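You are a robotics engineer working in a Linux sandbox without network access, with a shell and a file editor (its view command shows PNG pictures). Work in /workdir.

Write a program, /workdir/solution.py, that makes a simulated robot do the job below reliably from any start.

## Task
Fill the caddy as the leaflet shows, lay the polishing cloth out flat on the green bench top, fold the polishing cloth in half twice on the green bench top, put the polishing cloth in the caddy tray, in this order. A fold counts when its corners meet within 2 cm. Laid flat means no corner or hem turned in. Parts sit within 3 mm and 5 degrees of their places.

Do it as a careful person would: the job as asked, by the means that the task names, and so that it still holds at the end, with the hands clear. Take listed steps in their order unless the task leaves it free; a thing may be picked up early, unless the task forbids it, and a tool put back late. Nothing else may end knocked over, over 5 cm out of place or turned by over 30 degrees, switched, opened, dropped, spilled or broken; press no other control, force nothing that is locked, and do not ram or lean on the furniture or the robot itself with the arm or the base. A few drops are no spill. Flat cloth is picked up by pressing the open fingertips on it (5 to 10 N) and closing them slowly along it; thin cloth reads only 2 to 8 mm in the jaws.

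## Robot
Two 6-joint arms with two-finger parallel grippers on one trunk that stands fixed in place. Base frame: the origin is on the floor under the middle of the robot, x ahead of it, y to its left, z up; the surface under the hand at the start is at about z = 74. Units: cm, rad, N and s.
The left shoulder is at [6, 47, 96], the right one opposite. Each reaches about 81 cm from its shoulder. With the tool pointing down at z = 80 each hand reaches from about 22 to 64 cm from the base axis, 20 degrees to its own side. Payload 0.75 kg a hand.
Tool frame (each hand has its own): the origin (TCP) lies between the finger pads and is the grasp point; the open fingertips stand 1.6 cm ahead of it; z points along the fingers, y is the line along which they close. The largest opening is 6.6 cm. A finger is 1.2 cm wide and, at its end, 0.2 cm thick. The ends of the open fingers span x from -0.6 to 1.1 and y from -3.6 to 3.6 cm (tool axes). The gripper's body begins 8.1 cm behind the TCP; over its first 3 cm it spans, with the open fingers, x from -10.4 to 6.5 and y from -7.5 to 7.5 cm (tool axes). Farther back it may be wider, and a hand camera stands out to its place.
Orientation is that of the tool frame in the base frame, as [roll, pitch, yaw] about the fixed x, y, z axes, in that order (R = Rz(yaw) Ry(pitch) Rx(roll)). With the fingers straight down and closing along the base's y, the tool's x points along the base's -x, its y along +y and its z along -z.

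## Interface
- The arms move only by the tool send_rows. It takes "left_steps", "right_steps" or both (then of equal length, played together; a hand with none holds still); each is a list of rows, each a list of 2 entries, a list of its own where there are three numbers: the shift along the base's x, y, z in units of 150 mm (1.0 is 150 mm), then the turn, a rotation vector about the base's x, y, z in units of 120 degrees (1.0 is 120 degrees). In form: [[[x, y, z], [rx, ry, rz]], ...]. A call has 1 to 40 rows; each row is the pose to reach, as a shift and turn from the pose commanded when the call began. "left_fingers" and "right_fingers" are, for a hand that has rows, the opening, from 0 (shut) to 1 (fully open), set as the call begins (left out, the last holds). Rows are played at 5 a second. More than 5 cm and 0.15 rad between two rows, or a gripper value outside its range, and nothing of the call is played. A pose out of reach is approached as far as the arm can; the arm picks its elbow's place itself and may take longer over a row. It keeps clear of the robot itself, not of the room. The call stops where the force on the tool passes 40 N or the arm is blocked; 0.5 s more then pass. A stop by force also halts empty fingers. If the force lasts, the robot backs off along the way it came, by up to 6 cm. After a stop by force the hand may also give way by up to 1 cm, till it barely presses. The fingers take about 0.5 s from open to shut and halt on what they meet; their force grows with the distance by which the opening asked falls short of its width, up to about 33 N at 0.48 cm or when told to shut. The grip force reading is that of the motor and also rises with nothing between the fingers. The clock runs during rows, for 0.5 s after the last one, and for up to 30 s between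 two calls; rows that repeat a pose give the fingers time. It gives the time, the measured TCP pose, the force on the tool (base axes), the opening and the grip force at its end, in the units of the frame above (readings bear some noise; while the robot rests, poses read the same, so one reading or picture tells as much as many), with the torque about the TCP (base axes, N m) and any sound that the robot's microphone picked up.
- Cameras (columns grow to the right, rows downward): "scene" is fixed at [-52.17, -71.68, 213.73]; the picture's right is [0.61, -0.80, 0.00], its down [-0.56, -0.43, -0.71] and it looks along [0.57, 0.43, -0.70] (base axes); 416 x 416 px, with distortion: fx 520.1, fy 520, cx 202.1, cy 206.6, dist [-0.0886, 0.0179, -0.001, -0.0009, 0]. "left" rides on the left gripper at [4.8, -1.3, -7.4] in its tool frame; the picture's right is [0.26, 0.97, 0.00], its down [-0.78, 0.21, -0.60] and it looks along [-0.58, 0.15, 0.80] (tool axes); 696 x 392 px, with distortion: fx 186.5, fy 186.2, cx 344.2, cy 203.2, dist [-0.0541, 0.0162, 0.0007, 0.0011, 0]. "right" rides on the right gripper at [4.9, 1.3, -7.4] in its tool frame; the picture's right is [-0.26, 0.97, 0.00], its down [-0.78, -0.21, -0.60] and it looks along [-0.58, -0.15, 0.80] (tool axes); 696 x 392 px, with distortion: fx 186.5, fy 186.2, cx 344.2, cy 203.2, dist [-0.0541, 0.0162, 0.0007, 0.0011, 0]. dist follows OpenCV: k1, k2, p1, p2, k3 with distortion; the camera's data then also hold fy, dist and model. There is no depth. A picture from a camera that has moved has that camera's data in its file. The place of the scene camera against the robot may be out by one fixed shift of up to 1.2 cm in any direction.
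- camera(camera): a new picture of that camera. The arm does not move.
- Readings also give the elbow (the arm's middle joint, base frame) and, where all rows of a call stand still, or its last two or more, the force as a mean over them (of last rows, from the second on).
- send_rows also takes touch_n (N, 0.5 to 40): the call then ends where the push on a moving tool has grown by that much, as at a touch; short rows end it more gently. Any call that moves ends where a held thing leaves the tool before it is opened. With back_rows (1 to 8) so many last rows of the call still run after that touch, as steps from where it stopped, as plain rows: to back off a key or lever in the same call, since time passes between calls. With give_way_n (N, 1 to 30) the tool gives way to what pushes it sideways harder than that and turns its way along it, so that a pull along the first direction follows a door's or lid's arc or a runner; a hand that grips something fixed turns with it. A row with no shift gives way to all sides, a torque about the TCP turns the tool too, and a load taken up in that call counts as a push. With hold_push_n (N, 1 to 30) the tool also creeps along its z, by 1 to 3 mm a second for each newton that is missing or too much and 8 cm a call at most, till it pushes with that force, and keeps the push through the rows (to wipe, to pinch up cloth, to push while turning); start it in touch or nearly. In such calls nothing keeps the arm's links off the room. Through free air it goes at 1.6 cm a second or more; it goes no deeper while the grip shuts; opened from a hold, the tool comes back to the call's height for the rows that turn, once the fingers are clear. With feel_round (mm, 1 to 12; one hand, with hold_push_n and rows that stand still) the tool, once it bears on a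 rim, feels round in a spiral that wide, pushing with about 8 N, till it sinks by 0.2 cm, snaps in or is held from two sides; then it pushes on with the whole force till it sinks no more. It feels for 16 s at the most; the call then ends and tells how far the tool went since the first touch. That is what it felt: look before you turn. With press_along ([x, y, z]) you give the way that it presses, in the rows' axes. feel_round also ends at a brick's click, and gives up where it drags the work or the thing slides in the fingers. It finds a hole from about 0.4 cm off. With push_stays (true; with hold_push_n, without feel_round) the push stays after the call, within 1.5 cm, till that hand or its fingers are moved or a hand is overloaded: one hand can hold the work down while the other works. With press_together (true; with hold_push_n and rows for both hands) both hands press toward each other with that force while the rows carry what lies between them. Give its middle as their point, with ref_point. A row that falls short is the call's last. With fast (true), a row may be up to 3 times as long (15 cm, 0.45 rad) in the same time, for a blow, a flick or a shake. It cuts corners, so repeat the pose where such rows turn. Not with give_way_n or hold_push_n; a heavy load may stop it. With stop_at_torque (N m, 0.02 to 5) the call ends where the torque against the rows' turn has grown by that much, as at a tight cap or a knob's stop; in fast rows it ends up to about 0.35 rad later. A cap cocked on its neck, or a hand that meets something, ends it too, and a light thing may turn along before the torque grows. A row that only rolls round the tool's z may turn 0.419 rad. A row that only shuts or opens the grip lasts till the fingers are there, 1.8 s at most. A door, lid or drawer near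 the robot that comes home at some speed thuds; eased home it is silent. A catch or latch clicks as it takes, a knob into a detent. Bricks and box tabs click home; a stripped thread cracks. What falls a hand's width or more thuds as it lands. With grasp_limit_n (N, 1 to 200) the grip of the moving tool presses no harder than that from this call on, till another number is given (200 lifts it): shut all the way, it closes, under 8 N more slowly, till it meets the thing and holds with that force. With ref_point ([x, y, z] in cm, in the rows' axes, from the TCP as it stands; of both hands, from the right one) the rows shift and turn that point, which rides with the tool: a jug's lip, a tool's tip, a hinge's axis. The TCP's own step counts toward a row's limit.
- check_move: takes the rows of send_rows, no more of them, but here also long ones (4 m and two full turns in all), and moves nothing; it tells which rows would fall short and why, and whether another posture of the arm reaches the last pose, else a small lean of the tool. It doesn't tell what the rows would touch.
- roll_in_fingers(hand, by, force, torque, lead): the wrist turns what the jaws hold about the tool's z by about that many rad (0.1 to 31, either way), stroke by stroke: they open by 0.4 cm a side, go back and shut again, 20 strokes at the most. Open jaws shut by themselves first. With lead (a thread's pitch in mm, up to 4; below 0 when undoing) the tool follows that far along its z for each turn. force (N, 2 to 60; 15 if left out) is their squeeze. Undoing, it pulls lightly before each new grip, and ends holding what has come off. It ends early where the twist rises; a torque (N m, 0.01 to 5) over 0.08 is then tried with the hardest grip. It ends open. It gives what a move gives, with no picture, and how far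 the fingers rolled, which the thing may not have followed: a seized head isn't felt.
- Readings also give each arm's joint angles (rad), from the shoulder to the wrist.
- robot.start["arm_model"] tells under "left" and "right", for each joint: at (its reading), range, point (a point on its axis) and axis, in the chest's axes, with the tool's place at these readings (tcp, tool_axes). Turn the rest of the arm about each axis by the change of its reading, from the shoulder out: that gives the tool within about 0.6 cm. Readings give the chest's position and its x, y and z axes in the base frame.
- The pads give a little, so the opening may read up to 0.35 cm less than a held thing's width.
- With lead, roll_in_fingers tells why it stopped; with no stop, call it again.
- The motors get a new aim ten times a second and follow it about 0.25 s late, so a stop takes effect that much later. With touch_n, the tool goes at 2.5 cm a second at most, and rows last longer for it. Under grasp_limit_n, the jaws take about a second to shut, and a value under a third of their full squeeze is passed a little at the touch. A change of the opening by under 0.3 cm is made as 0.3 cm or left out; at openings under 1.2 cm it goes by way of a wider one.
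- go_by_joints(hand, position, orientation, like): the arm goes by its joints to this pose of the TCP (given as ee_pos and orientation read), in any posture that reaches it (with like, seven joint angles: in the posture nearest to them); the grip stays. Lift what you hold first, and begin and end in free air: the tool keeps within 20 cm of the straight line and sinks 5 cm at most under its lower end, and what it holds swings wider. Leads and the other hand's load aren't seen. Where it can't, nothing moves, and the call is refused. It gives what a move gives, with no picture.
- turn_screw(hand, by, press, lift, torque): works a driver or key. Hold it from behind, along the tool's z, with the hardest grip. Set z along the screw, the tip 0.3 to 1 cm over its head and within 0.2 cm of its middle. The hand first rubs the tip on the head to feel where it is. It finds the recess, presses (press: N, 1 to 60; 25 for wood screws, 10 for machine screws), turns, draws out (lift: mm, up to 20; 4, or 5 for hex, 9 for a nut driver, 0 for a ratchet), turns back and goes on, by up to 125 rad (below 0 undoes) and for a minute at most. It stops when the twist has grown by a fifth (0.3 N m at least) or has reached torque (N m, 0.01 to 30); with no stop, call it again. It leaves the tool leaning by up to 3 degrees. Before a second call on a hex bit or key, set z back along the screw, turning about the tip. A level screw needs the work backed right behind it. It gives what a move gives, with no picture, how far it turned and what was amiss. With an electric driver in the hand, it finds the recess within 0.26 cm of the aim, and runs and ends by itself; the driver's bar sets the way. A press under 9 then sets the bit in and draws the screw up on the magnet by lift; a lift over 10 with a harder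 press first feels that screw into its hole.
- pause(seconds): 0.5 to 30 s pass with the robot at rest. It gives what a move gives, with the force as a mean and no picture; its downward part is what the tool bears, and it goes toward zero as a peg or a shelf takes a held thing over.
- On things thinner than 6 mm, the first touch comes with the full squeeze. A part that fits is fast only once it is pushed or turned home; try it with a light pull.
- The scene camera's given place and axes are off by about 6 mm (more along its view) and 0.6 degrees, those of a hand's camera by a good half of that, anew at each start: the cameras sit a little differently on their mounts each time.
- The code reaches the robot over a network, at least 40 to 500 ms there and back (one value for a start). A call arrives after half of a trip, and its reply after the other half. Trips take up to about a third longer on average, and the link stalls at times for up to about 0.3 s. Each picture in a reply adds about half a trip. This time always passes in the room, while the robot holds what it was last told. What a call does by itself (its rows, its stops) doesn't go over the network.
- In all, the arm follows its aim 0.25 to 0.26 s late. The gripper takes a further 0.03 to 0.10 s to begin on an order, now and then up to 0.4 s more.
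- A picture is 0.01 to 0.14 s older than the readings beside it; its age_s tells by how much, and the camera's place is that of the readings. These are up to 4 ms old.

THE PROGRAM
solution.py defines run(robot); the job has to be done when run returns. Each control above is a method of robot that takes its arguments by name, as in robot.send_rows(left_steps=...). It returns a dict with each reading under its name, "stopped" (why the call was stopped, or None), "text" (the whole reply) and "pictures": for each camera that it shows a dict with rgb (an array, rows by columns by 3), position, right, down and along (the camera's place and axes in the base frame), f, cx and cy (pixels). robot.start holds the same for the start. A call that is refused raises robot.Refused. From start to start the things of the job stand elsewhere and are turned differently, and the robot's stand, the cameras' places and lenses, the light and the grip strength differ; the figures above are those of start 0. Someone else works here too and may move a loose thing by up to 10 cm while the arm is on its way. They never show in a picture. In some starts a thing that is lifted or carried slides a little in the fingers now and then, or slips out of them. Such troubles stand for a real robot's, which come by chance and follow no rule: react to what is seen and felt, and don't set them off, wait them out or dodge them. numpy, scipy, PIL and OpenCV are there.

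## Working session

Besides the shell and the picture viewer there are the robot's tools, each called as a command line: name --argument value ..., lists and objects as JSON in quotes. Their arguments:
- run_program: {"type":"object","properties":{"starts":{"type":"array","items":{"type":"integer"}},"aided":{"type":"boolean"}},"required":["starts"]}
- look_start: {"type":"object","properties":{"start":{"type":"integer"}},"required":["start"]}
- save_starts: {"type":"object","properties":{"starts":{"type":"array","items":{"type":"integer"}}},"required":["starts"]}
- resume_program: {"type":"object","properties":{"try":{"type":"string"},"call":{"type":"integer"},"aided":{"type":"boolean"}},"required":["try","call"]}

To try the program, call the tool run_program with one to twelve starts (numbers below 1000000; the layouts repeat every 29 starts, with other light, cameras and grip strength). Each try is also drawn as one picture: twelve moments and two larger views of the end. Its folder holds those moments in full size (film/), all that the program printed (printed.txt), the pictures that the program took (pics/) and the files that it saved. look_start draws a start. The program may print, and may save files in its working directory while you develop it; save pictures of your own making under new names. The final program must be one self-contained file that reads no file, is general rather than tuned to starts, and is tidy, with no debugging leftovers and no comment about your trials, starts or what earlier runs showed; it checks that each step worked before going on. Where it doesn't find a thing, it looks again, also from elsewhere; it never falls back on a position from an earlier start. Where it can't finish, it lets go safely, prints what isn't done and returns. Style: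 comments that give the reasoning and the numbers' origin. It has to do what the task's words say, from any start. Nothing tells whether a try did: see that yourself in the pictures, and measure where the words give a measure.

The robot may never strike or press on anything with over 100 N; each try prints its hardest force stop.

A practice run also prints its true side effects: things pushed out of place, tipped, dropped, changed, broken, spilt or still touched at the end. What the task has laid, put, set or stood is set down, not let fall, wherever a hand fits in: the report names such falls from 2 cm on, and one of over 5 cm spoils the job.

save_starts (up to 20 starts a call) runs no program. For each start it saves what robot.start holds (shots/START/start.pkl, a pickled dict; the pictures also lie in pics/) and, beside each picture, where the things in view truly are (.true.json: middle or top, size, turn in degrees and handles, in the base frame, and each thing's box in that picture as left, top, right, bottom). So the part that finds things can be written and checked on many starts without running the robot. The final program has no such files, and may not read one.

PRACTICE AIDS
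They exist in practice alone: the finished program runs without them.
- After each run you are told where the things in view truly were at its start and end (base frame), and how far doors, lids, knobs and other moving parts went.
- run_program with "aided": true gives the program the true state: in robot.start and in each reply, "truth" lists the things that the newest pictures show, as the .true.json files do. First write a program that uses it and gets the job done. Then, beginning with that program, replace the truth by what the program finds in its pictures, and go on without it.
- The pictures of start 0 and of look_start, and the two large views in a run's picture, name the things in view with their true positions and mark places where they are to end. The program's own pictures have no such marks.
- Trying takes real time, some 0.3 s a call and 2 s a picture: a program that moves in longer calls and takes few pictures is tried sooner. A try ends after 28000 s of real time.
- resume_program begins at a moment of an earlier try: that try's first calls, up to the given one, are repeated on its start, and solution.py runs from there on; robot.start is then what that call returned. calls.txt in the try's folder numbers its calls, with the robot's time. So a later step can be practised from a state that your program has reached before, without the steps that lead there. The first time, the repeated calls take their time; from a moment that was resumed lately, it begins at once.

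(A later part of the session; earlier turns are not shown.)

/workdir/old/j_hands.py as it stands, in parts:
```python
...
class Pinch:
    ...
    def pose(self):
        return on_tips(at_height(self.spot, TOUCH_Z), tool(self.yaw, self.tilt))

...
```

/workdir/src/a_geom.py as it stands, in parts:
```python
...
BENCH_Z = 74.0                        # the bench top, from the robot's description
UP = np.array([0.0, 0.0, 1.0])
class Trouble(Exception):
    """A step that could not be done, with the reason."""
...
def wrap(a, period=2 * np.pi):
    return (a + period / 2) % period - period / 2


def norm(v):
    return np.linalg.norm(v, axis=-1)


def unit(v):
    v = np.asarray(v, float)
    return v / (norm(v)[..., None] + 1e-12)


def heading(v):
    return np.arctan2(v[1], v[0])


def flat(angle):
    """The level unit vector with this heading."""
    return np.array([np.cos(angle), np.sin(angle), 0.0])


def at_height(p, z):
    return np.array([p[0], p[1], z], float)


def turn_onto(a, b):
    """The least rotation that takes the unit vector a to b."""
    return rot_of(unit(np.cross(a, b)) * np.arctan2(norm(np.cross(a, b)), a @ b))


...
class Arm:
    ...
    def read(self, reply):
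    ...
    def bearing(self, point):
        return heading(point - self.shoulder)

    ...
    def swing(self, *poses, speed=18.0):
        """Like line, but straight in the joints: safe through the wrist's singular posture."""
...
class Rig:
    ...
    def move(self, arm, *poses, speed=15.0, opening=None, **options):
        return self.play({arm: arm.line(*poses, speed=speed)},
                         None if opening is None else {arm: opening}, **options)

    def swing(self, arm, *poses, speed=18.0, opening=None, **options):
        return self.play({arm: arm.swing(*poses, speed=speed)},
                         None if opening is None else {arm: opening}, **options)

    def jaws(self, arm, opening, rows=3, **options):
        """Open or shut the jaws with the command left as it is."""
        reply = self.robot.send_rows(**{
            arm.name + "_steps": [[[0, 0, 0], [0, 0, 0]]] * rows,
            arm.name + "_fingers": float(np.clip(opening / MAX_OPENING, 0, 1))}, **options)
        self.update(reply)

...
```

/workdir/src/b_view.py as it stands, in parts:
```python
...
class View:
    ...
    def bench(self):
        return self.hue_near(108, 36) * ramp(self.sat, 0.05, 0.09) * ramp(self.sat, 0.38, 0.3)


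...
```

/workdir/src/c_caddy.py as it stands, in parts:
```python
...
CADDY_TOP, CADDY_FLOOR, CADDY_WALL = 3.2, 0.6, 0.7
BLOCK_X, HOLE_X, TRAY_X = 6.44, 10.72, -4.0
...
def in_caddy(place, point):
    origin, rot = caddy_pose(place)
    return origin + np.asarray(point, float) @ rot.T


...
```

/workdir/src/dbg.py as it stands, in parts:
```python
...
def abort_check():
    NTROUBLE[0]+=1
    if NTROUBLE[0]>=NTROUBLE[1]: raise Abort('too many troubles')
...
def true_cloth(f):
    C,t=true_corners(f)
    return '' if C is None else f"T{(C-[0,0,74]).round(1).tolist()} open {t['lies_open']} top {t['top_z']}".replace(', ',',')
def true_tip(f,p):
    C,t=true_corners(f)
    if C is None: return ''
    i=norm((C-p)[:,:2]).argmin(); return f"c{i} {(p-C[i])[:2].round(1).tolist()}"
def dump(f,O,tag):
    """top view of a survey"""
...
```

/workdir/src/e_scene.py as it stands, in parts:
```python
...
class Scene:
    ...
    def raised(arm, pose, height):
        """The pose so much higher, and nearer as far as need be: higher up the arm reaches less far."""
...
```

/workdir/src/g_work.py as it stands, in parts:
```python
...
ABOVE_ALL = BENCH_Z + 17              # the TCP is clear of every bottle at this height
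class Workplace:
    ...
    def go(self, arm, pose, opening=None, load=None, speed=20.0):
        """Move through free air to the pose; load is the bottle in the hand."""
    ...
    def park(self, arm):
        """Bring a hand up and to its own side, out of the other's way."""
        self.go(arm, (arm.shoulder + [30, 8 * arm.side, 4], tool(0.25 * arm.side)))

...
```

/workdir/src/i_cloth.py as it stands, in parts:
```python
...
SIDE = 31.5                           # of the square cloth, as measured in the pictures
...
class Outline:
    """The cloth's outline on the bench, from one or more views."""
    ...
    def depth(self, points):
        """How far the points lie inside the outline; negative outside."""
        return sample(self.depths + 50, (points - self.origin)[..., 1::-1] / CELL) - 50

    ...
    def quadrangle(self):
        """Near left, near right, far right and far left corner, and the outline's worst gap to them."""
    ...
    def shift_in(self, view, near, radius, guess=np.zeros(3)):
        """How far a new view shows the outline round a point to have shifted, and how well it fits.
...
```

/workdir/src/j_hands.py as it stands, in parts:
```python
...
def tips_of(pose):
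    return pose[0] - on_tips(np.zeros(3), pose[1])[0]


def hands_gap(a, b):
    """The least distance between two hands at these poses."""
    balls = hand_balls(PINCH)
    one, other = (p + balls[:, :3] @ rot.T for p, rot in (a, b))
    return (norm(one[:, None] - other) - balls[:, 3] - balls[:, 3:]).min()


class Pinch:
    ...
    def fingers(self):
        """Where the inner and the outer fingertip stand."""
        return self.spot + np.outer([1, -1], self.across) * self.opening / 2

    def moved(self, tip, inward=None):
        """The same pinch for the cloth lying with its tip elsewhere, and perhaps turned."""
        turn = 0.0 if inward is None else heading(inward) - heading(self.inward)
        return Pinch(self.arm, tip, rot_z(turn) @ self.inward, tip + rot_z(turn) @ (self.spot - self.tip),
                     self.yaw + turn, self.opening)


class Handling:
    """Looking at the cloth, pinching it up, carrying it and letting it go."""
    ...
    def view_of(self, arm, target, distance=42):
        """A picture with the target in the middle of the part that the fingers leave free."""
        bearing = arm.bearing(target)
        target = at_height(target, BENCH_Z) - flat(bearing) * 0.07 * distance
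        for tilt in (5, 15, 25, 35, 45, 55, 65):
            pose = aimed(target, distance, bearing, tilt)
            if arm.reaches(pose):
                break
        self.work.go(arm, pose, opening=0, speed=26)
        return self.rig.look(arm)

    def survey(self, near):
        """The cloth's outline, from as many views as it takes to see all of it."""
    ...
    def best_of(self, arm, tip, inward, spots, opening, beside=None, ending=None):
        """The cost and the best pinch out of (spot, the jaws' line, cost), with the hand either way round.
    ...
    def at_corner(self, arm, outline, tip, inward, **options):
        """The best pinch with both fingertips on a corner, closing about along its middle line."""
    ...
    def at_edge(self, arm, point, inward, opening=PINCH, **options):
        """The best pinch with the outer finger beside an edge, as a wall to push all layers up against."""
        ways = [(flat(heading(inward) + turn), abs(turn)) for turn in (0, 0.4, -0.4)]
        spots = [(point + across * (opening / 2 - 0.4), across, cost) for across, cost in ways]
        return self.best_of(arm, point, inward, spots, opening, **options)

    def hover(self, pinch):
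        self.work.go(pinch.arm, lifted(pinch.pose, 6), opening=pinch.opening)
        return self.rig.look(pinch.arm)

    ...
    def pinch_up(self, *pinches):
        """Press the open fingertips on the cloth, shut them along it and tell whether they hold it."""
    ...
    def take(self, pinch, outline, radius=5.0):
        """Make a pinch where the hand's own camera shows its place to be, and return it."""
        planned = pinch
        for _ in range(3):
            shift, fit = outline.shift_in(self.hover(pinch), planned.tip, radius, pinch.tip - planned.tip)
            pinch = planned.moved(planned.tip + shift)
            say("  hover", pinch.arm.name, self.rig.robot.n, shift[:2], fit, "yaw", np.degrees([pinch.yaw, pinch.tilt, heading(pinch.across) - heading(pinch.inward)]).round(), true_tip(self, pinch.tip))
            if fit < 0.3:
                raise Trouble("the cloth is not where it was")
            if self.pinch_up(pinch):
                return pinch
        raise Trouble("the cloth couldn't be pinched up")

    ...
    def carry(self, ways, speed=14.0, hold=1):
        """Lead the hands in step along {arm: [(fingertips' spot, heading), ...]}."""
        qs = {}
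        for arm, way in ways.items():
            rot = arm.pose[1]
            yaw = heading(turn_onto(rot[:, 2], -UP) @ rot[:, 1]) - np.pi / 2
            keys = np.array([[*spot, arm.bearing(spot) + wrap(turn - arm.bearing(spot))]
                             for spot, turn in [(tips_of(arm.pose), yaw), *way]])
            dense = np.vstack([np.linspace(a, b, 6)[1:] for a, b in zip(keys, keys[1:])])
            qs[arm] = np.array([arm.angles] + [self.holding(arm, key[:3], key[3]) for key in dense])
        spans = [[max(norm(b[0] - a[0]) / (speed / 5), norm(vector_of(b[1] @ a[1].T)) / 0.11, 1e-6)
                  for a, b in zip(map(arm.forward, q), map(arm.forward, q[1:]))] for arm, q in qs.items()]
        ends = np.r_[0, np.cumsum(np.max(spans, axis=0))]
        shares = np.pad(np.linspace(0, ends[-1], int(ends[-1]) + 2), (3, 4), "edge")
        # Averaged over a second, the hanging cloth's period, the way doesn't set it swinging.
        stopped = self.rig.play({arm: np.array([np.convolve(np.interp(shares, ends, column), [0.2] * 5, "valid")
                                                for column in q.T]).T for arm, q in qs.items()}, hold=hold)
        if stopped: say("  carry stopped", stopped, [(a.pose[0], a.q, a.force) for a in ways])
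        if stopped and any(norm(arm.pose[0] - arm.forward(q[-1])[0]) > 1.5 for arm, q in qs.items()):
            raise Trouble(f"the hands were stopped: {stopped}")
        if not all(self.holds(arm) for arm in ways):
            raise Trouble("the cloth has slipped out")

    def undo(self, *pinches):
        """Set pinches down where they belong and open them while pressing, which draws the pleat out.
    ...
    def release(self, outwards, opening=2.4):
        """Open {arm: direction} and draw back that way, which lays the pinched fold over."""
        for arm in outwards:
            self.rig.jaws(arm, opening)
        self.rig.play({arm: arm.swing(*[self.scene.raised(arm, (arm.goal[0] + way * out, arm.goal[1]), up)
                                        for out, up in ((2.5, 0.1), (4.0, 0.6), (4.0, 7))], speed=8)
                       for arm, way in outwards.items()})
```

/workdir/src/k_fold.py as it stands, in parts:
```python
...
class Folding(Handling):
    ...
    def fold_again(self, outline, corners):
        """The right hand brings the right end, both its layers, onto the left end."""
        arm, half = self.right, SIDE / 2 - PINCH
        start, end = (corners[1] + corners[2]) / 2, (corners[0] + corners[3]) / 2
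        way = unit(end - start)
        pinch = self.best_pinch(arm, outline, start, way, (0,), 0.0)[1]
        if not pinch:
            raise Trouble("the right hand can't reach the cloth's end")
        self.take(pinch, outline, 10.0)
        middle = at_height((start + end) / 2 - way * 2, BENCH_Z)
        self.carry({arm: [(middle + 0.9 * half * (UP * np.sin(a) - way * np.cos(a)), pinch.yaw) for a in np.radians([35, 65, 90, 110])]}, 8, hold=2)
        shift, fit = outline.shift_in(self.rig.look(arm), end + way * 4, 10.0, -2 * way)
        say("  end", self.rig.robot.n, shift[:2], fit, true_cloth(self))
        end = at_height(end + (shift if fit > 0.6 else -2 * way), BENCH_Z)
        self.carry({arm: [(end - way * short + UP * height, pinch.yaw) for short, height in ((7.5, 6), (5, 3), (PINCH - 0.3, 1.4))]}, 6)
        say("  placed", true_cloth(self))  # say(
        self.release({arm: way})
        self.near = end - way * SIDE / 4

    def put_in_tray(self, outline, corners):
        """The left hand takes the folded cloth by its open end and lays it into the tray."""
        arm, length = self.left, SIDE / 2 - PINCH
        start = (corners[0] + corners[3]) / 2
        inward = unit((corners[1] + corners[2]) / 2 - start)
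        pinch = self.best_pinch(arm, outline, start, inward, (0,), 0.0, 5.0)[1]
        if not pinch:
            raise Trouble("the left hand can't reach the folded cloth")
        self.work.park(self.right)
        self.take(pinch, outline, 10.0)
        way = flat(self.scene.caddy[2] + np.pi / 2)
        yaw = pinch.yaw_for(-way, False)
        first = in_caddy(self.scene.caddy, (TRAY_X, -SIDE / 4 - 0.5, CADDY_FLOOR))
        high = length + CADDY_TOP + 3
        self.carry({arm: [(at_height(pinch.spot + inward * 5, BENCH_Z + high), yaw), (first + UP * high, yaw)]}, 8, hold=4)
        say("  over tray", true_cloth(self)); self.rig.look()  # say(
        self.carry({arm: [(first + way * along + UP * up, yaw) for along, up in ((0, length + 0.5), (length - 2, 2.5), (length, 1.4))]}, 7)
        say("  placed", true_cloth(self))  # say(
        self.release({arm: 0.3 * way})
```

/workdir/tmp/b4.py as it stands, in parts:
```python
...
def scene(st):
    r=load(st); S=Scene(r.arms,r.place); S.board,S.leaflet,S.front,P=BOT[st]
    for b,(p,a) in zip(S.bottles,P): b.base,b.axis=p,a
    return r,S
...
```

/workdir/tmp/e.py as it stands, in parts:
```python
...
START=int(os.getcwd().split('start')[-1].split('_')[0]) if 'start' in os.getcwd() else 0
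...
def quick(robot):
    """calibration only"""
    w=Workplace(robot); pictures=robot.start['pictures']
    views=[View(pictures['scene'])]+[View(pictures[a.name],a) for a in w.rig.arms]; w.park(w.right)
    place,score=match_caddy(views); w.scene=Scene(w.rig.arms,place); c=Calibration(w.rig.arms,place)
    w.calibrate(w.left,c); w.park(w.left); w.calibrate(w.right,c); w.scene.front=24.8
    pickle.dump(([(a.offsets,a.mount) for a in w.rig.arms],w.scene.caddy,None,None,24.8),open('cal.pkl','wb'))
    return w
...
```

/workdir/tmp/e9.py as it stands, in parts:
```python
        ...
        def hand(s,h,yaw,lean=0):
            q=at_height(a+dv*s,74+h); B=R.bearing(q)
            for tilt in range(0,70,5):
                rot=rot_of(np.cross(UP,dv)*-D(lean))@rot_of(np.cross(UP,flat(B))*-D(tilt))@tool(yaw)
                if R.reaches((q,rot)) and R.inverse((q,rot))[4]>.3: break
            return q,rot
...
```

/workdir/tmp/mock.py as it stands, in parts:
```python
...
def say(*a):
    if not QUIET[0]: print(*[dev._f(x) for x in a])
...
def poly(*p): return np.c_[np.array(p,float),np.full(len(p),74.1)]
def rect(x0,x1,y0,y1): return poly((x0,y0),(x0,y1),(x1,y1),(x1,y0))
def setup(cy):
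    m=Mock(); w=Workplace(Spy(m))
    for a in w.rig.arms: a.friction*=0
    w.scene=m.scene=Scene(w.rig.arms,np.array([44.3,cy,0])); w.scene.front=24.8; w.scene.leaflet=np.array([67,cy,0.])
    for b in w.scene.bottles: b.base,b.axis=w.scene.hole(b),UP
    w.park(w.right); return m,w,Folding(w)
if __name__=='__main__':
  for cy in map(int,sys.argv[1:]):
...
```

```bash
cd /workdir && cat > src/k_spread.py <<'E'


# ---------------------------------------------------------------- spreading the cloth

NEAR_X = 27.0                         # where the spread cloth's near edge is to lie
AHEAD = np.array([1.0, 0.0, 0.0])


def toward(degrees):
    return flat(np.radians(degrees))


class Spreading(Handling):
    """Lays the cloth out flat.

    Whatever hangs lowest is a corner, and it lies free once the cloth is drawn out along the
    bench. So the right hand draws out a first corner for the left hand, both draw out its
    neighbour for the right hand, and from these two the cloth hangs open.
    """

    def __init__(self, work):
        super().__init__(work)
        # The cloth's left edge: clear of the caddy, and where both hands reach it.
        self.edge = min(self.scene.caddy[1] - 15, 3.0)
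        self.near = np.array([48, self.scene.caddy[1] - 53, BENCH_Z])
        self.random = np.random.default_rng(0)
        self.endings = [(self.spot(NEAR_X, 0, 0.1), toward(-45)), (self.spot(NEAR_X, SIDE, 0.1), toward(45))]

    def spot(self, x, across, height):
        """A point so far to the right of the cloth's left edge and so high over the bench."""
        return np.array([x, self.edge - across, BENCH_Z + height])

    def look(self, tag=""):
        self.work.park(self.left)
        outline = self.survey(self.near)
        self.near = outline.middle
        corners, gap = outline.quadrangle()  # say(
        dump(self, outline, tag); say("LOOK", tag, self.rig.robot.n, self.rig.robot.t, len(outline.views), round(outline.area / SIDE ** 2, 3), norm(corners - np.roll(corners, 1, 0)), gap, true_cloth(self))
        return outline

    def draw_out(self, outline, unrest):
        """Let the cloth hang from the right hand and draw it out, its tail within the left's reach."""
        arm, way, bent = self.right, toward(-27), toward(-65)
        tail, length = self.spot(34, 8, 0), SIDE * np.sqrt(2) - INSET - PINCH
        head = tail + way * 27 + bent * 15            # it bends to the right, clear of the leaflet
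        options = [(doubt + cost + unrest * self.random.random(), pinch)
                   for doubt, tip, inward, _ in outline.corners()[:5]
                   for cost, pinch in [self.at_corner(arm, outline, tip, inward, ending=(head, -bent))] if pinch]
        if not options:
            raise Trouble("the right hand doesn't reach the cloth")
        pinch = self.take(min(options, key=lambda option: option[0])[1], outline)
        laid, yaw = pinch.moved(head, -bent), pinch.moved(head, -way).yaw
        start = tail - way * 11 + UP * (length + 3)
        self.carry({arm: [(at_height(0.75 * pinch.spot + 0.25 * start, BENCH_Z + 30), pinch.yaw), (start, yaw)]}, 18, hold=3)
        say("  hang", true_cloth(self))
        # For the first 14 cm the tail is dragged, which turns it the right way out.
        stations = [(-8, length - 2), (4, length - 5), (13, length - 10), (26, 19)]
        self.carry({arm: [(tail + way * along + UP * height, yaw) for along, height in stations]
                    + [(laid.fingers[0] + UP * 2.5, laid.yaw)]})
        self.undo(laid)
        self.near = tail + way * 18

    def holds_for_both(self, outline):
        """(cost, left pinch, right pinch, whether both are corners) for each way to take a corner up."""
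        tips, count = outline.corners()[:5], len(outline.points)
        for doubt, tip, inward, i in tips:
            cost, left = self.at_corner(self.left, outline, tip, inward, ending=self.endings[0])
            if not left:
                continue
            for other, there, inward_there, _ in tips:
                crooked = np.abs(outline.depth(np.linspace(tip, there, 20))).mean()
                if abs(norm(there - tip) - SIDE) < 3 and crooked < 1.5 and np.cross(there - tip, inward)[2] > 0:
                    more, right = self.at_corner(self.right, outline, there, inward_there, beside=left, ending=self.endings[1])
                    yield doubt + other + 0.3 * (cost + more), left, right, True
            # With a second hold along the corner's left side, its right hem hangs free.
            run = (i - np.arange(count)) % count
            for distance in (21, 24, 27):
                j = run[np.argmax(norm(outline.points[run] - tip) > distance)]
                if j != i and not outline.hidden[j]:
                    more, right = self.at_edge(self.right, outline.points[j], outline.inward(j), beside=left)
                    yield 2 * doubt + 0.3 * (cost + more) + 0.08 * distance, left, right, False

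    def raise_both(self, ends, yaws):
        """Lift both hands to their ends; the line between them turns on the way up."""
        starts = np.array([tips_of(arm.pose) for arm in self.rig.arms])
        lines = [(pair[1] - pair[0]) * [1, 1, 0] for pair in (starts, ends)]
        turn = wrap(heading(lines[1]) - heading(lines[0]))
        ways = {}
        for arm, start, end, yaw, side in zip(self.rig.arms, starts, ends, yaws, (-1, 1)):
            first = wrap(yaw_of(arm.pose[1]) - arm.bearing(start)) + arm.bearing(start)
            last = wrap(yaw - arm.bearing(end)) + arm.bearing(end)
            ways[arm] = []
            for share, rise in ((0, 0.25), (0.15, 0.55), (0.55, 0.85), (1, 1)):
                middle = (1 - share) * starts.mean(0) + share * np.mean(ends, axis=0)
                half = flat(heading(lines[0]) + turn * share) * (norm(np.array(lines)) @ [1 - share, share]) / 2
                ways[arm].append((at_height(middle + side * half, start[2] + rise * (end[2] - start[2])),
                                  first + (last - first) * share))
        self.carry(ways, 16, hold=3)
        say("  hang", np.degrees(yaws).round(), norm(lines[1]), true_cloth(self))

    def find_neighbour(self, left):
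        """Draw the hanging cloth out away from the robot, and pinch the corner that trails."""
        a, b = (tips_of(arm.pose) for arm in self.rig.arms)
        line, way = toward(-80), toward(10)
        starts = [self.spot(24, 8, 0) + line * span for span in (0, norm(b - a))]
        yaws = [left.yaw + 0.7 * wrap(heading(line) - heading(b - a)), np.radians(-45)]
        self.raise_both([start + UP * 30 for start in starts], yaws)
        # The left hand stays above the bottles; only the trailing corner has to lie on the bench.
        self.carry({arm: [(start + way * along + UP * height, yaw) for along, height in ((3, 25), (12, 20), (26, 11))]
                    for arm, start, yaw in zip(self.rig.arms, starts, yaws)})
        say("  drawn", true_cloth(self))
        self.carry({self.right: [(starts[1] + way * 27 - line * 2.5 + UP * 2, yaws[1])]}, 10)
        self.release({self.right: line})
        grip = tips_of(self.left.pose)
        outline = Outline([self.view_of(self.right, self.spot(33, 21, 0), 26)], self.scene)
        outline.views = [self.rig.last_view]; dump(self, outline, "apex"); say("APEX", self.rig.robot.n, true_cloth(self))
        options = []
        for doubt, tip, inward, i in outline.corners()[:5]:
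            # The hem from the neighbour runs straight to the left hand.
            askew = abs(wrap(heading(outline.points[(i - 28) % len(outline.points)] - tip) - heading(grip - tip) - 0.15))
            doubt += 1.5 * askew + 0.15 * abs(norm(grip - tip) - 26)
            say("   tip", tip[:2], doubt, askew, norm(grip - tip), true_tip(self, tip))
            if doubt < 4:
                cost, pinch = self.at_corner(self.right, outline, tip, inward, ending=self.endings[1])
                if pinch and hands_gap(pinch.pose, self.left.pose) > 2:
                    options.append((doubt + 0.3 * cost, pinch))
        if not options:
            raise Trouble("no second corner came out")
        return self.take(min(options, key=lambda option: option[0])[1], outline)

    def lay_flat(self, left, right):
        """Let the cloth hang from two corners and draw it out toward the robot."""
        laid = [pinch.moved(*ending) for pinch, ending in zip((left, right), self.endings)]
        holds = [at_height(pinch.fingers[0], BENCH_Z) for pinch in laid]
        length = NEAR_X + SIDE - min(hold[0] for hold in holds)
        self.raise_both([hold + AHEAD * (length + 3) + UP * (length + 3) for hold in holds], [p.yaw for p in laid])
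        stations = [(length + 2.5, length), (length - 6, length - 4), (12, 11)] + FINAL
        self.carry({p.arm: [(hold + AHEAD * along + UP * height, p.yaw) for along, height in stations]
                    for p, hold in zip(laid, holds)}, 11)
        say("  laid", true_cloth(self))
        self.undo(*laid)
        self.near = self.spot(NEAR_X + 14, SIDE / 2, 0)

    def spread_more(self, outline, unrest):
        """Make the move that promises most; unrest varies the choice after some have failed."""
        options = [option for option in self.holds_for_both(outline) if option[2]] if outline.area > 0.33 * SIDE ** 2 else []
        say(" options", sorted((round(float(o[0]), 1), o[3]) for o in options))
        cost, left, right, corners = min(options + [(6.5, None, None, False)],
                                         key=lambda option: option[0] + unrest * self.random.random())
        if not left:
            return self.draw_out(outline, unrest)
        left = self.take(left, outline)
        # Some slack, for the right hand's pinch to drag the cloth with.
        self.carry({self.left: [(left.fingers[0] + 1.5 * unit(right.spot - left.spot) + UP * 2.2, left.yaw)]}, 8)
        right = self.take(right, outline)
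        self.lay_flat(left, right if corners else self.find_neighbour(left))

    def let_go(self):
        """After a mishap: lower what is still held onto the bench, open the jaws and rise."""
        for arm in (self.right, self.left):
            if self.holds(arm) and arm.grip > 1.5:
                p = tips_of(arm.pose)
                spot = np.array([np.clip(p[0], 33, 45), min(p[1], self.edge - 6), BENCH_Z + 3])
                try:
                    self.carry({arm: [(at_height(spot, max(p[2], spot[2])), arm.bearing(spot)), (spot, arm.bearing(spot))]})
                except Trouble:
                    pass
            self.rig.jaws(arm, 4.0)
            if arm.pose[0][2] < ABOVE_ALL:
                self.rig.swing(arm, self.scene.raised(arm, arm.pose, ABOVE_ALL - arm.pose[0][2]), speed=12)
            self.work.park(arm)
FINAL = [(3, 4.5), (0.3, 2.5)]
E
git -C /workdir status >/dev/null 2>&1; rm src/k_fold.py; cat > src/l_fold.py <<'E'


# ---------------------------------------------------------------- folding the cloth

class Folding(Spreading):
    """Folds the spread cloth twice and lays it in the tray.

    A fold is made by pinching the cloth up along its middle: the halves then hang side by side
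    and are drawn out on each other, and no corner is touched or creased.
    """

    def between(self, arm, outline, ends, inward, inset, opening):
        """A pinch midway between two places of the outline, as the hand's own camera sees them."""
        middle = (ends[0] + ends[1]) / 2
        pinch = self.best_of(arm, middle, inward, [(middle + inward * inset, unit(ends[1] - ends[0]), 0.0)], opening)[1]
        if not pinch:
            raise Trouble(f"the {arm.name} hand can't reach the cloth's middle")
        view = self.hover(pinch)
        shifts, fits = zip(*(outline.shift_in(view, end, 10.0) for end in ends))
        say("  between", arm.name, self.rig.robot.n, shifts[0][:2], shifts[1][:2], fits, middle + np.mean(shifts, axis=0))
        if min(fits) < 0.5:
            raise Trouble("the cloth is not where it was")
        return pinch.moved(middle + np.mean(shifts, axis=0))

    def lay_halves(self, pinches, ends, yaws, length):
        """Draw the hanging halves out toward the robot, till the fingertips are at the ends."""
        self.carry({p.arm: [(end + AHEAD * along + UP * height, yaw) for along, height in
                            ((length + 4, length - 0.5), (length - 3, length - 3), (3, 4), (0, 0.9))]
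                    for p, end, yaw in zip(pinches, ends, yaws)}, 8)
        say("  laid", true_cloth(self))
        self.release({p.arm: -AHEAD for p in pinches})

    def fold_once(self, outline, corners):
        """Both hands lift the cloth by the middles of its side hems."""
        line = unit(corners[1] + corners[2] - corners[0] - corners[3])
        pinches = [self.between(self.left, outline, corners[[0, 3]], line, 1.4, 4.5),
                   self.between(self.right, outline, corners[[1, 2]], -line, 1.4, 4.5)]
        if not self.pinch_up(*pinches):
            raise Trouble("the hems couldn't be pinched up")
        length, span = (SIDE - 4.5) / 2, norm(pinches[1].spot - pinches[0].spot)
        ends = [self.spot(31.5, 1.4 + across, 0) for across in (0, span)]
        yaws = [p.yaw + wrap(-np.pi / 2 - heading(line)) for p in pinches]
        self.raise_both([end + AHEAD * (length + 5) + UP * (length + 3) for end in ends], yaws)
        self.lay_halves(pinches, ends, yaws, length)
        self.near = self.spot(37, SIDE / 2, 0)

    def fold_again(self, outline, corners, opening):
        """The right hand lifts the strip by its middle and turns the fold to face the robot."""
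        arm, ends = self.right, [(corners[0] + corners[3]) / 2, (corners[1] + corners[2]) / 2]
        pinch = self.between(arm, outline, ends, AHEAD, 0.0, opening)
        if not self.pinch_up(pinch):
            raise Trouble("the folded cloth couldn't be pinched up")
        length = (SIDE - opening) / 2
        end = self.spot(27.5 + opening / 2, 8, 0)
        yaw = min(np.radians([90, -90]), key=lambda turn: abs(wrap(turn - pinch.yaw)) + abs(wrap(turn - arm.bearing(end))))
        self.carry({arm: [(pinch.spot + UP * (length + 3), pinch.yaw)]}, 8, hold=2)
        say("  hang", true_cloth(self)); self.rig.look(); self.rig.look(self.left)  # say(
        self.carry({arm: [(end + AHEAD * (length + 5) + UP * (length + 3), yaw)]}, 8, hold=4)
        say("  hang", true_cloth(self))
        self.lay_halves([pinch], [end], [yaw], length)
        self.near = end + AHEAD * 5

    def flip(self, outline, corners):
        """The right hand brings the right end, both its layers, onto the left end."""
        arm, half = self.right, SIDE / 2 - PINCH
        start, end = (corners[1] + corners[2]) / 2, (corners[0] + corners[3]) / 2
        way = unit(end - start)
        pinch = self.take(self.at_edge(arm, start, way)[1], outline, 10.0)
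        middle = at_height((start + end) / 2 - way * 2, BENCH_Z)
        self.carry({arm: [(middle + 0.9 * half * (UP * np.sin(a) - way * np.cos(a)), pinch.yaw) for a in np.radians([35, 65, 90, 110])]}, 8, hold=2)
        shift, fit = outline.shift_in(self.rig.look(arm), end + way * 4, 10.0, -2 * way)
        say("  end", self.rig.robot.n, shift[:2], fit, true_cloth(self))
        end = at_height(end + (shift if fit > 0.6 else -2 * way), BENCH_Z)
        self.carry({arm: [(end - way * short + UP * height, pinch.yaw) for short, height in ((7.5, 6), (4.5, 3), (3, 1.2))]}, 6)
        say("  placed", true_cloth(self))  # say(
        self.release({arm: way})
        self.near = end - way * SIDE / 4

    def put_in_tray(self, outline, corners):
        """The left hand takes the folded cloth by its near edge and draws it out in the tray."""
        arm, opening = self.left, 5.0
        start = (corners[0] + corners[1]) / 2
        pinch = self.at_edge(arm, start, unit((corners[2] + corners[3]) / 2 - start), opening)[1]
        if not pinch:
            raise Trouble("the left hand can't reach the folded cloth")
        self.work.park(self.right)
        pinch = self.take(pinch, outline, 10.0)
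        way = flat(self.scene.caddy[2])
        laid = pinch.moved(in_caddy(self.scene.caddy, (TRAY_X - SIDE / 4 - 0.5, 0, CADDY_FLOOR)), way)
        end = at_height(laid.fingers[0], BENCH_Z + CADDY_FLOOR)
        length = SIDE / 2 - opening + 0.4
        high = UP * (length + CADDY_TOP + 3)
        self.carry({arm: [(pinch.spot + pinch.inward * 4 + high, pinch.yaw), (end + way * (length + 1) + high, laid.yaw)]}, 9, hold=4)
        say("  over tray", true_cloth(self)); self.rig.look()  # say(
        self.carry({arm: [(end + way * along + UP * height, laid.yaw) for along, height in
                          ((length + 1, length + 1), (length - 3, length - 2), (3, 4), (0, 1.2))]}, 7)
        say("  placed", true_cloth(self))  # say(
        self.rig.jaws(arm, 2.5)
        self.rig.move(arm, self.scene.raised(arm, arm.goal, 9), speed=8)
E
python3 - <<'E'
import re
p='/workdir/src/j_hands.py'; s=open(p).read()
s=s.replace('''def hands_gap(a, b):''','''def yaw_of(rot):
    """The heading that a tilted hand has when it is set upright."""
    return heading(turn_onto(rot[:, 2], -UP) @ rot[:, 1]) - np.pi / 2


def hands_gap(a, b):''')
s=s.replace('''            rot = arm.pose[1]
            yaw = heading(turn_onto(rot[:, 2], -UP) @ rot[:, 1]) - np.pi / 2
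''','').replace("[(tips_of(arm.pose), yaw), *way]","[(tips_of(arm.pose), yaw_of(arm.pose[1])), *way]")
s=s.replace('''        self.work.go(arm, pose, opening=0, speed=26)
        return self.rig.look(arm)''','''        self.work.go(arm, pose, opening=0, speed=26)
        self.rig.last_view = self.rig.look(arm); return self.rig.last_view  # say(
        return self.rig.look(arm)''')
open(p,'w').write(s)
E
cat > tmp/e12.py <<'E'
def main(robot):
    global INSET,PINCH,FINAL
    w=quick(robot); F=Folding(w); k=START%12
    INSET,PINCH=[(1.2,4.0),(0.6,3.8),(1.2,4.0)][k%3]
    FINAL=[[(3,4.5),(0.3,2.5)],[(3,6),(0,4.5),(2.5,0.7)]][k%2]
    for attempt in range(4):
        O=F.look('spread'); C,gap=O.quadrangle()
        if O.area>.9*SIDE**2 and gap<3: break
        if attempt==3 or robot.t>300: return
        try: F.spread_more(O,0)
        except Trouble as t: say('TROUBLE',t); abort_check(); F.let_go()
    F.fold_once(O,C); O=F.look('fold1'); C=O.quadrangle()[0]
    v=k//2%3
    if v==2: F.flip(O,C)
    else: F.fold_again(O,C,[4.5,6.4][v])
    O=F.look('fold2'); F.put_in_tray(O,O.quadrangle()[0])
    F.view_of(F.left,[40,w.scene.caddy[1],74],26); say('END',robot.n,robot.t,true_cloth(F))
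E
python3 - <<'E'
p='/workdir/tmp/mock.py'; s=open(p).read()
s=s[:s.index("if __name__")]+'''def hooked(m,F,name,after):
    f=getattr(F,name)
    def g(*a,**k):
        r=f(*a,**k); after(*a); return r
    setattr(F,name,g)
if __name__=='__main__':
  for cy in map(int,sys.argv[1:]):
    print('=====',cy); m,w,F=setup(cy); e=F.edge
    def apex(ways):
        if list(ways)==[F.right] and m.w['left']==.2: m.poly=poly((29,e-20),(42,e-34),(53,e-26),(50,e-2))
    hooked(m,F,'release',apex)
    for P in (poly((47,cy-42),(40,cy-49),(38,cy-58),(50,cy-63),(56,cy-53),(53,cy-48)), poly((34,e-8),(39,e-23),(62,e-36),(64,e-32),(60,e-17),(48,e-3.5)),poly((38,e-12),(43,e-27),(62,e-36),(66,e-32),(64,e-21),(52,e-7.5)),poly((28,e),(28,e-31),(59,e-31),(59,e-6),(52,e))):
        m.poly=P; t=time.time(); O=F.look('x'); t1=time.time(); F.spread_more(O,0); print('cpu',t1-t,time.time()-t1)
    F.release=lambda *a:Handling.release(F,*a)
    m.poly=rect(27,58.5,e,e-31.5); O=F.look('f'); F.fold_once(O,O.quadrangle()[0])
    m.poly=rect(29.3,45,e,e-31.5); O=F.look('1'); C=O.quadrangle()[0]; F.fold_again(O,C,6); F.flip(O,C)
    for P in (rect(27.5,43.3,e,e-16),rect(29.3,45,e-2,e-18)):
        m.poly=P; O=F.look('2'); F.put_in_tray(O,O.quadrangle()[0]); print(m.t)
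'''
open(p,'w').write(s)
E
cat tmp/dev.py | head -20; cat build.sh; python3 tmp/mock.py 14 2>&1 | cut -c1-190 | grep -v "pressed\|  shut\|  up\|undone"
```

```text
import sys,pickle,json,glob,os,time
import numpy as np, cv2
from PIL import Image
np.set_printoptions(suppress=True,precision=2,linewidth=220)
for _f in sorted(glob.glob('/workdir/src/[a-z]_*.py')): exec(compile(open(_f).read(),_f,'exec'))
D=np.radians
def say(*a): print(*a)
def loadpic(f):
    d=json.load(open(f[:-4]+'.json')); d['rgb']=np.array(Image.open(f).convert('RGB')); return d
def show(ims,cols,f='/workdir/tmp/v.png'):
    ims=[np.clip(i,0,255).astype(np.uint8) for i in ims]
    H=max(i.shape[0] for i in ims); W=max(i.shape[1] for i in ims); rows=(len(ims)+cols-1)//cols
    G=np.zeros((rows*H,cols*W,3),np.uint8)
    for k,i in enumerate(ims):
        if i.ndim==2: i=np.dstack([i]*3)
        G[k//cols*H:k//cols*H+i.shape[0],k%cols*W:k%cols*W+i.shape[1]]=i
    Image.fromarray(G).save(f)
START0=pickle.load(open('/workdir/shots/0/start.pkl','rb'))
class Run:
    """a logged run: arms, and views with the joint angles taken from the picture's own pose"""
#!/bin/sh
cat src/[a-z]_*.py src/dbg.py "$1" > solution.py && python3 -m py_compile solution.py && (python3 -m pyflakes solution.py 2>/dev/null | head)
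===== 14
LOOK x 4 9.9 1 0.24 [15.56, 19.31, 15.14, 13.03] 1.899999976158142 T[[47.0,-28.0,0.1],[40.0,-35.0,0.1],[38.0,-44.0,0.1],[50.0,-49.0,0.1]] open 1 top 74
 options []
  hover right 6 [0.0, 0.2] 0.949999988079071 yaw [17.0, 0.0, 0.0] c3 [-0.0, 0.0]
  hang T[[47.0,-28.0,0.1],[40.0,-35.0,0.1],[38.0,-44.0,0.1],[50.0,-49.0,0.1]] open 1 top 74
cpu 0.15647077560424805 0.37984180450439453
LOOK x 20 47.1 1 0.54 [21.99, 21.89, 29.42, 41.55] 8.380000114440918 T[[34.0,-9.0,0.1],[39.0,-24.0,0.1],[62.0,-37.0,0.1],[64.0,-33.0,0.1]] open 1 top 74
 options [[3.7, False], [4.7, False], [5.4, False], [5.6, False], [5.8, False]]
  hover left 22 [0.2, 0.0] 0.9599999785423279 yaw [-73.0, 24.0, 46.0] c0 [0.3, 0.1]
  MOCK hands 0.7 [ 56.67 -16.87  85.78]
  MOCK hands 0.9 [ 57.19 -16.77  83.26]
  MOCK hands 0.6 [ 57.41 -16.75  81.99]
  MOCK hands 0.6 [ 57.41 -16.75  81.99]
  MOCK hands 0.6 [ 57.41 -16.75  81.99]
  hover right 30 [0.2, -0.6] 0.9599999785423279 yaw [-26.0, 8.0, 23.0] c3 [-6.3, 17.4]
  MOCK hands 0.6 [ 57.43 -16.82  81.19]
  hang [-110.0, -45.0] 18.27 T[[34.0,-9.0,0.1],[39.0,-24.0,0.1],[62.0,-37.0,0.1],[64.0,-33.0,0.1]] open 1 top 74
  MOCK hands 0.5 [ 24.21  -9.29 104.46]
  MOCK hands -0.2 [ 25.18  -9.2  103.26]
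  MOCK hands -0.9 [ 26.61  -9.03 101.78]
  MOCK hands 0.3 [ 28.5   -8.75 100.03]
  MOCK hands 0.7 [ 46.21 -23.7   91.29]
  MOCK hands -0.0 [ 48.52 -23.29  89.8 ]
  MOCK hands 0.9 [ 50.32 -23.01  88.53]
  drawn T[[34.0,-9.0,0.1],[39.0,-24.0,0.1],[62.0,-37.0,0.1],[64.0,-33.0,0.1]] open 1 top 74
  MOCK hands -0.6 [ 50.66 -22.72  88.63]
  MOCK hands -0.2 [ 49.12 -22.39  90.11]
  MOCK hands 0.9 [ 47.51 -22.15  91.5 ]
APEX 42 T[[29.0,-21.0,0.1],[42.0,-35.0,0.1],[53.0,-27.0,0.1],[50.0,-3.0,0.1]] open 1 top 74
   tip [29.0, -20.96] 0.87 0.11 28.54 c0 [0.0, 0.0]
   tip [41.99, -35.06] 2.91 0.85 33.34 c1 [-0.0, -0.1]
  hover right 44 [0.0, 0.0] 0.949999988079071 yaw [-94.0, 0.0, 0.0] c0 [0.0, 0.0]
  hang [-89.0, -45.0] 27.03 T[[29.0,-21.0,0.1],[42.0,-35.0,0.1],[53.0,-27.0,0.1],[50.0,-3.0,0.1]] open 1 top 74
  laid T[[29.0,-21.0,0.1],[42.0,-35.0,0.1],[53.0,-27.0,0.1],[50.0,-3.0,0.1]] open 1 top 74
cpu 0.14316153526306152 1.4828851222991943
LOOK x 60 138.7 2 0.49 [19.99, 22.19, 24.44, 34.41] 7.190000057220459 T[[38.0,-13.0,0.1],[43.0,-28.0,0.1],[62.0,-37.0,0.1],[66.0,-33.0,0.1]] open 1 top 74
 options [[4.7, False], [5.0, False], [5.9, False]]
  hover left 62 [0.2, 0.0] 0.9700000286102295 yaw [-72.0, 44.0, 46.0] c0 [0.1, 0.1]
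  MOCK hands 0.8 [ 58.22 -18.02  85.88]
  MOCK hands 0.3 [ 58.56 -17.83  83.33]
  MOCK hands 0.8 [ 58.68 -17.75  82.04]
  MOCK hands 0.8 [ 58.68 -17.75  82.04]
  MOCK hands 0.8 [ 58.68 -17.75  82.04]
  hover right 70 [0.2, -0.4] 0.9700000286102295 yaw [-27.0, 16.0, 23.0] c3 [-7.0, 16.6]
  MOCK hands 0.7 [ 44.17 -12.73  80.8 ]
  MOCK hands -0.1 [ 43.98 -12.75  82.72]
  MOCK hands -0.2 [ 43.55 -12.69  85.08]
  MOCK hands 0.4 [ 27.33 -23.65 105.45]
  MOCK hands -0.0 [ 26.74 -23.74 105.6 ]
  MOCK hands -0.0 [ 26.74 -23.74 105.6 ]
  MOCK hands -0.0 [ 26.74 -23.74 105.6 ]
  MOCK hands -0.0 [ 26.74 -23.74 105.6 ]
  hang [-114.0, -45.0] 14.79 T[[38.0,-13.0,0.1],[43.0,-28.0,0.1],[62.0,-37.0,0.1],[66.0,-33.0,0.1]] open 1 top 74
  MOCK hands -0.6 [ 23.6   -9.3  105.35]
  MOCK hands -1.3 [ 24.14  -9.28 104.46]
  MOCK hands -1.1 [ 25.1   -9.19 103.25]
  MOCK hands -1.6 [ 26.54  -9.02 101.77]
  MOCK hands -1.3 [ 28.44  -8.73 100.02]
  MOCK hands 0.2 [30.55 -8.38 98.44]
  MOCK hands -0.3 [ 43.28 -20.66  92.77]
  MOCK hands -1.1 [ 45.6  -20.25  91.28]
  MOCK hands -1.6 [ 47.92 -19.84  89.79]
  MOCK hands -1.3 [ 49.72 -19.57  88.53]
  MOCK hands -0.5 [ 51.04 -19.4   87.56]
  MOCK hands 0.2 [ 51.91 -19.29  86.92]
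  MOCK hands 0.5 [ 52.35 -19.23  86.6 ]
  MOCK hands 0.5 [ 52.35 -19.23  86.6 ]
  drawn T[[38.0,-13.0,0.1],[43.0,-28.0,0.1],[62.0,-37.0,0.1],[66.0,-33.0,0.1]] open 1 top 74
  MOCK hands 0.7 [ 52.38 -19.12  86.24]
  MOCK hands 1.0 [ 52.9  -16.59  77.6 ]
  MOCK hands 1.0 [ 52.9  -16.59  77.6 ]
  MOCK hands 1.0 [ 52.9  -16.59  77.6 ]
  MOCK hands 1.0 [ 52.9  -16.59  77.6 ]
  MOCK hands 1.0 [ 52.9  -16.59  77.6 ]
  MOCK hands 0.0 [ 51.62 -20.13  87.14]
  MOCK hands -1.3 [ 50.2  -19.97  88.74]
  MOCK hands -1.3 [ 48.71 -19.9   90.25]
  MOCK hands -1.0 [ 47.16 -19.93  91.67]
  MOCK hands -0.4 [ 45.55 -20.04  92.99]
  MOCK hands 0.8 [ 43.89 -20.24  94.22]
APEX 82 T[[29.0,-21.0,0.1],[42.0,-35.0,0.1],[53.0,-27.0,0.1],[50.0,-3.0,0.1]] open 1 top 74
   tip [29.0, -20.96] 0.87 0.11 28.54 c0 [0.0, 0.0]
   tip [41.99, -35.06] 2.91 0.85 33.34 c1 [-0.0, -0.1]
  hover right 84 [0.0, 0.0] 0.949999988079071 yaw [-94.0, 0.0, 0.0] c0 [0.0, 0.0]
  hang [-89.0, -45.0] 27.01 T[[29.0,-21.0,0.1],[42.0,-35.0,0.1],[53.0,-27.0,0.1],[50.0,-3.0,0.1]] open 1 top 74
  laid T[[29.0,-21.0,0.1],[42.0,-35.0,0.1],[53.0,-27.0,0.1],[50.0,-3.0,0.1]] open 1 top 74
cpu 0.284656286239624 1.40962553024292
LOOK x 102 234.8 3 0.96 [31.04, 31.33, 31.13, 30.66] 3.9800000190734863 T[[28.0,-1.0,0.1],[28.0,-32.0,0.1],[59.0,-32.0,0.1],[59.0,-7.0,0.1]] open 1 top 74
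 options [[0.7, True]]
  hover left 104 [0.0, -0.2] 0.9700000286102295 yaw [44.0, 0.0, -0.0] c0 [0.0, -0.1]
  hover right 112 [0.0, 0.0] 0.9900000095367432 yaw [-45.0, 0.0, 0.0] c1 [0.0, 0.0]
  hang [45.0, -45.0] 24.15 T[[28.0,-1.0,0.1],[28.0,-32.0,0.1],[59.0,-32.0,0.1],[59.0,-7.0,0.1]] open 1 top 74
  laid T[[28.0,-1.0,0.1],[28.0,-32.0,0.1],[59.0,-32.0,0.1],[59.0,-7.0,0.1]] open 1 top 74
cpu 0.42400574684143066 0.7803158760070801
LOOK f 130 296.3 3 1.02 [31.6, 31.58, 31.6, 31.73] 0.30000001192092896 T[[27.0,-1.0,0.1],[27.0,-32.5,0.1],[58.5,-32.5,0.1],[58.5,-1.0,0.1]] open 1 top 74
  between left 132 [0.0, 0.0] [-0.2, 0.0] [0.9900000095367432, 0.9800000190734863] [42.7, -0.94, 74.1]
  between right 134 [0.0, 0.2] [0.0, 0.2] [0.9800000190734863, 0.9599999785423279] [42.8, -32.4, 74.1]
  hang [90.0, 90.0] 28.66 T[[27.0,-1.0,0.1],[27.0,-32.5,0.1],[58.5,-32.5,0.1],[58.5,-1.0,0.1]] open 1 top 74
  laid T[[27.0,-1.0,0.1],[27.0,-32.5,0.1],[58.5,-32.5,0.1],[58.5,-1.0,0.1]] open 1 top 74
LOOK 1 147 334.3 1 0.52 [15.93, 31.6, 15.96, 31.79] 0.28999999165534973 T[[29.3,-1.0,0.1],[29.3,-32.5,0.1],[45.0,-32.5,0.1],[45.0,-1.0,0.1]] open 1 top 74
  between right 149 [2.8, -0.2] [0.2, 0.2] [0.9300000071525574, 0.949999988079071] [38.68, -16.75, 74.1]
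  hang T[[29.3,-1.0,0.1],[29.3,-32.5,0.1],[45.0,-32.5,0.1],[45.0,-1.0,0.1]] open 1 top 74
  hang T[[29.3,-1.0,0.1],[29.3,-32.5,0.1],[45.0,-32.5,0.1],[45.0,-1.0,0.1]] open 1 top 74
  laid T[[29.3,-1.0,0.1],[29.3,-32.5,0.1],[45.0,-32.5,0.1],[45.0,-1.0,0.1]] open 1 top 74
  hover right 163 [0.0, 0.2] 0.949999988079071 yaw [0.0, 0.0, 0.0] c2 [-7.8, 0.1]
  end 170 [-0.2, -0.2] 0.9399999976158142 T[[29.3,-1.0,0.1],[29.3,-32.5,0.1],[45.0,-32.5,0.1],[45.0,-1.0,0.1]] open 1 top 74
  placed T[[29.3,-1.0,0.1],[29.3,-32.5,0.1],[45.0,-32.5,0.1],[45.0,-1.0,0.1]] open 1 top 74
LOOK 2 176 392.6 1 0.26 [16.01, 16.0, 15.94, 16.12] 0.28999999165534973 T[[27.5,-1.0,0.1],[27.5,-17.0,0.1],[43.3,-17.0,0.1],[43.3,-1.0,0.1]] open 1 top 74
  hover left 179 [0.0, 0.0] 0.9300000071525574 yaw [-90.0, 12.0, 0.0] c0 [-0.1, -8.0]
  over tray T[[27.5,-1.0,0.1],[27.5,-17.0,0.1],[43.3,-17.0,0.1],[43.3,-1.0,0.1]] open 1 top 74
  placed T[[27.5,-1.0,0.1],[27.5,-17.0,0.1],[43.3,-17.0,0.1],[43.3,-1.0,0.1]] open 1 top 74
425.89999999999986
LOOK 2 192 434.5 1 0.26 [15.91, 16.02, 15.87, 16.24] 0.23000000417232513 T[[29.3,-3.0,0.1],[29.3,-19.0,0.1],[45.0,-19.0,0.1],[45.0,-3.0,0.1]] open 1 top 74
  hover left 195 [0.2, 0.0] 0.949999988079071 yaw [90.0, 20.0, -0.0] c0 [0.1, -8.0]
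  over tray T[[29.3,-3.0,0.1],[29.3,-19.0,0.1],[45.0,-19.0,0.1],[45.0,-3.0,0.1]] open 1 top 74
  placed T[[29.3,-3.0,0.1],[29.3,-19.0,0.1],[45.0,-19.0,0.1],[45.0,-3.0,0.1]] open 1 top 74
467.9999999999998
```

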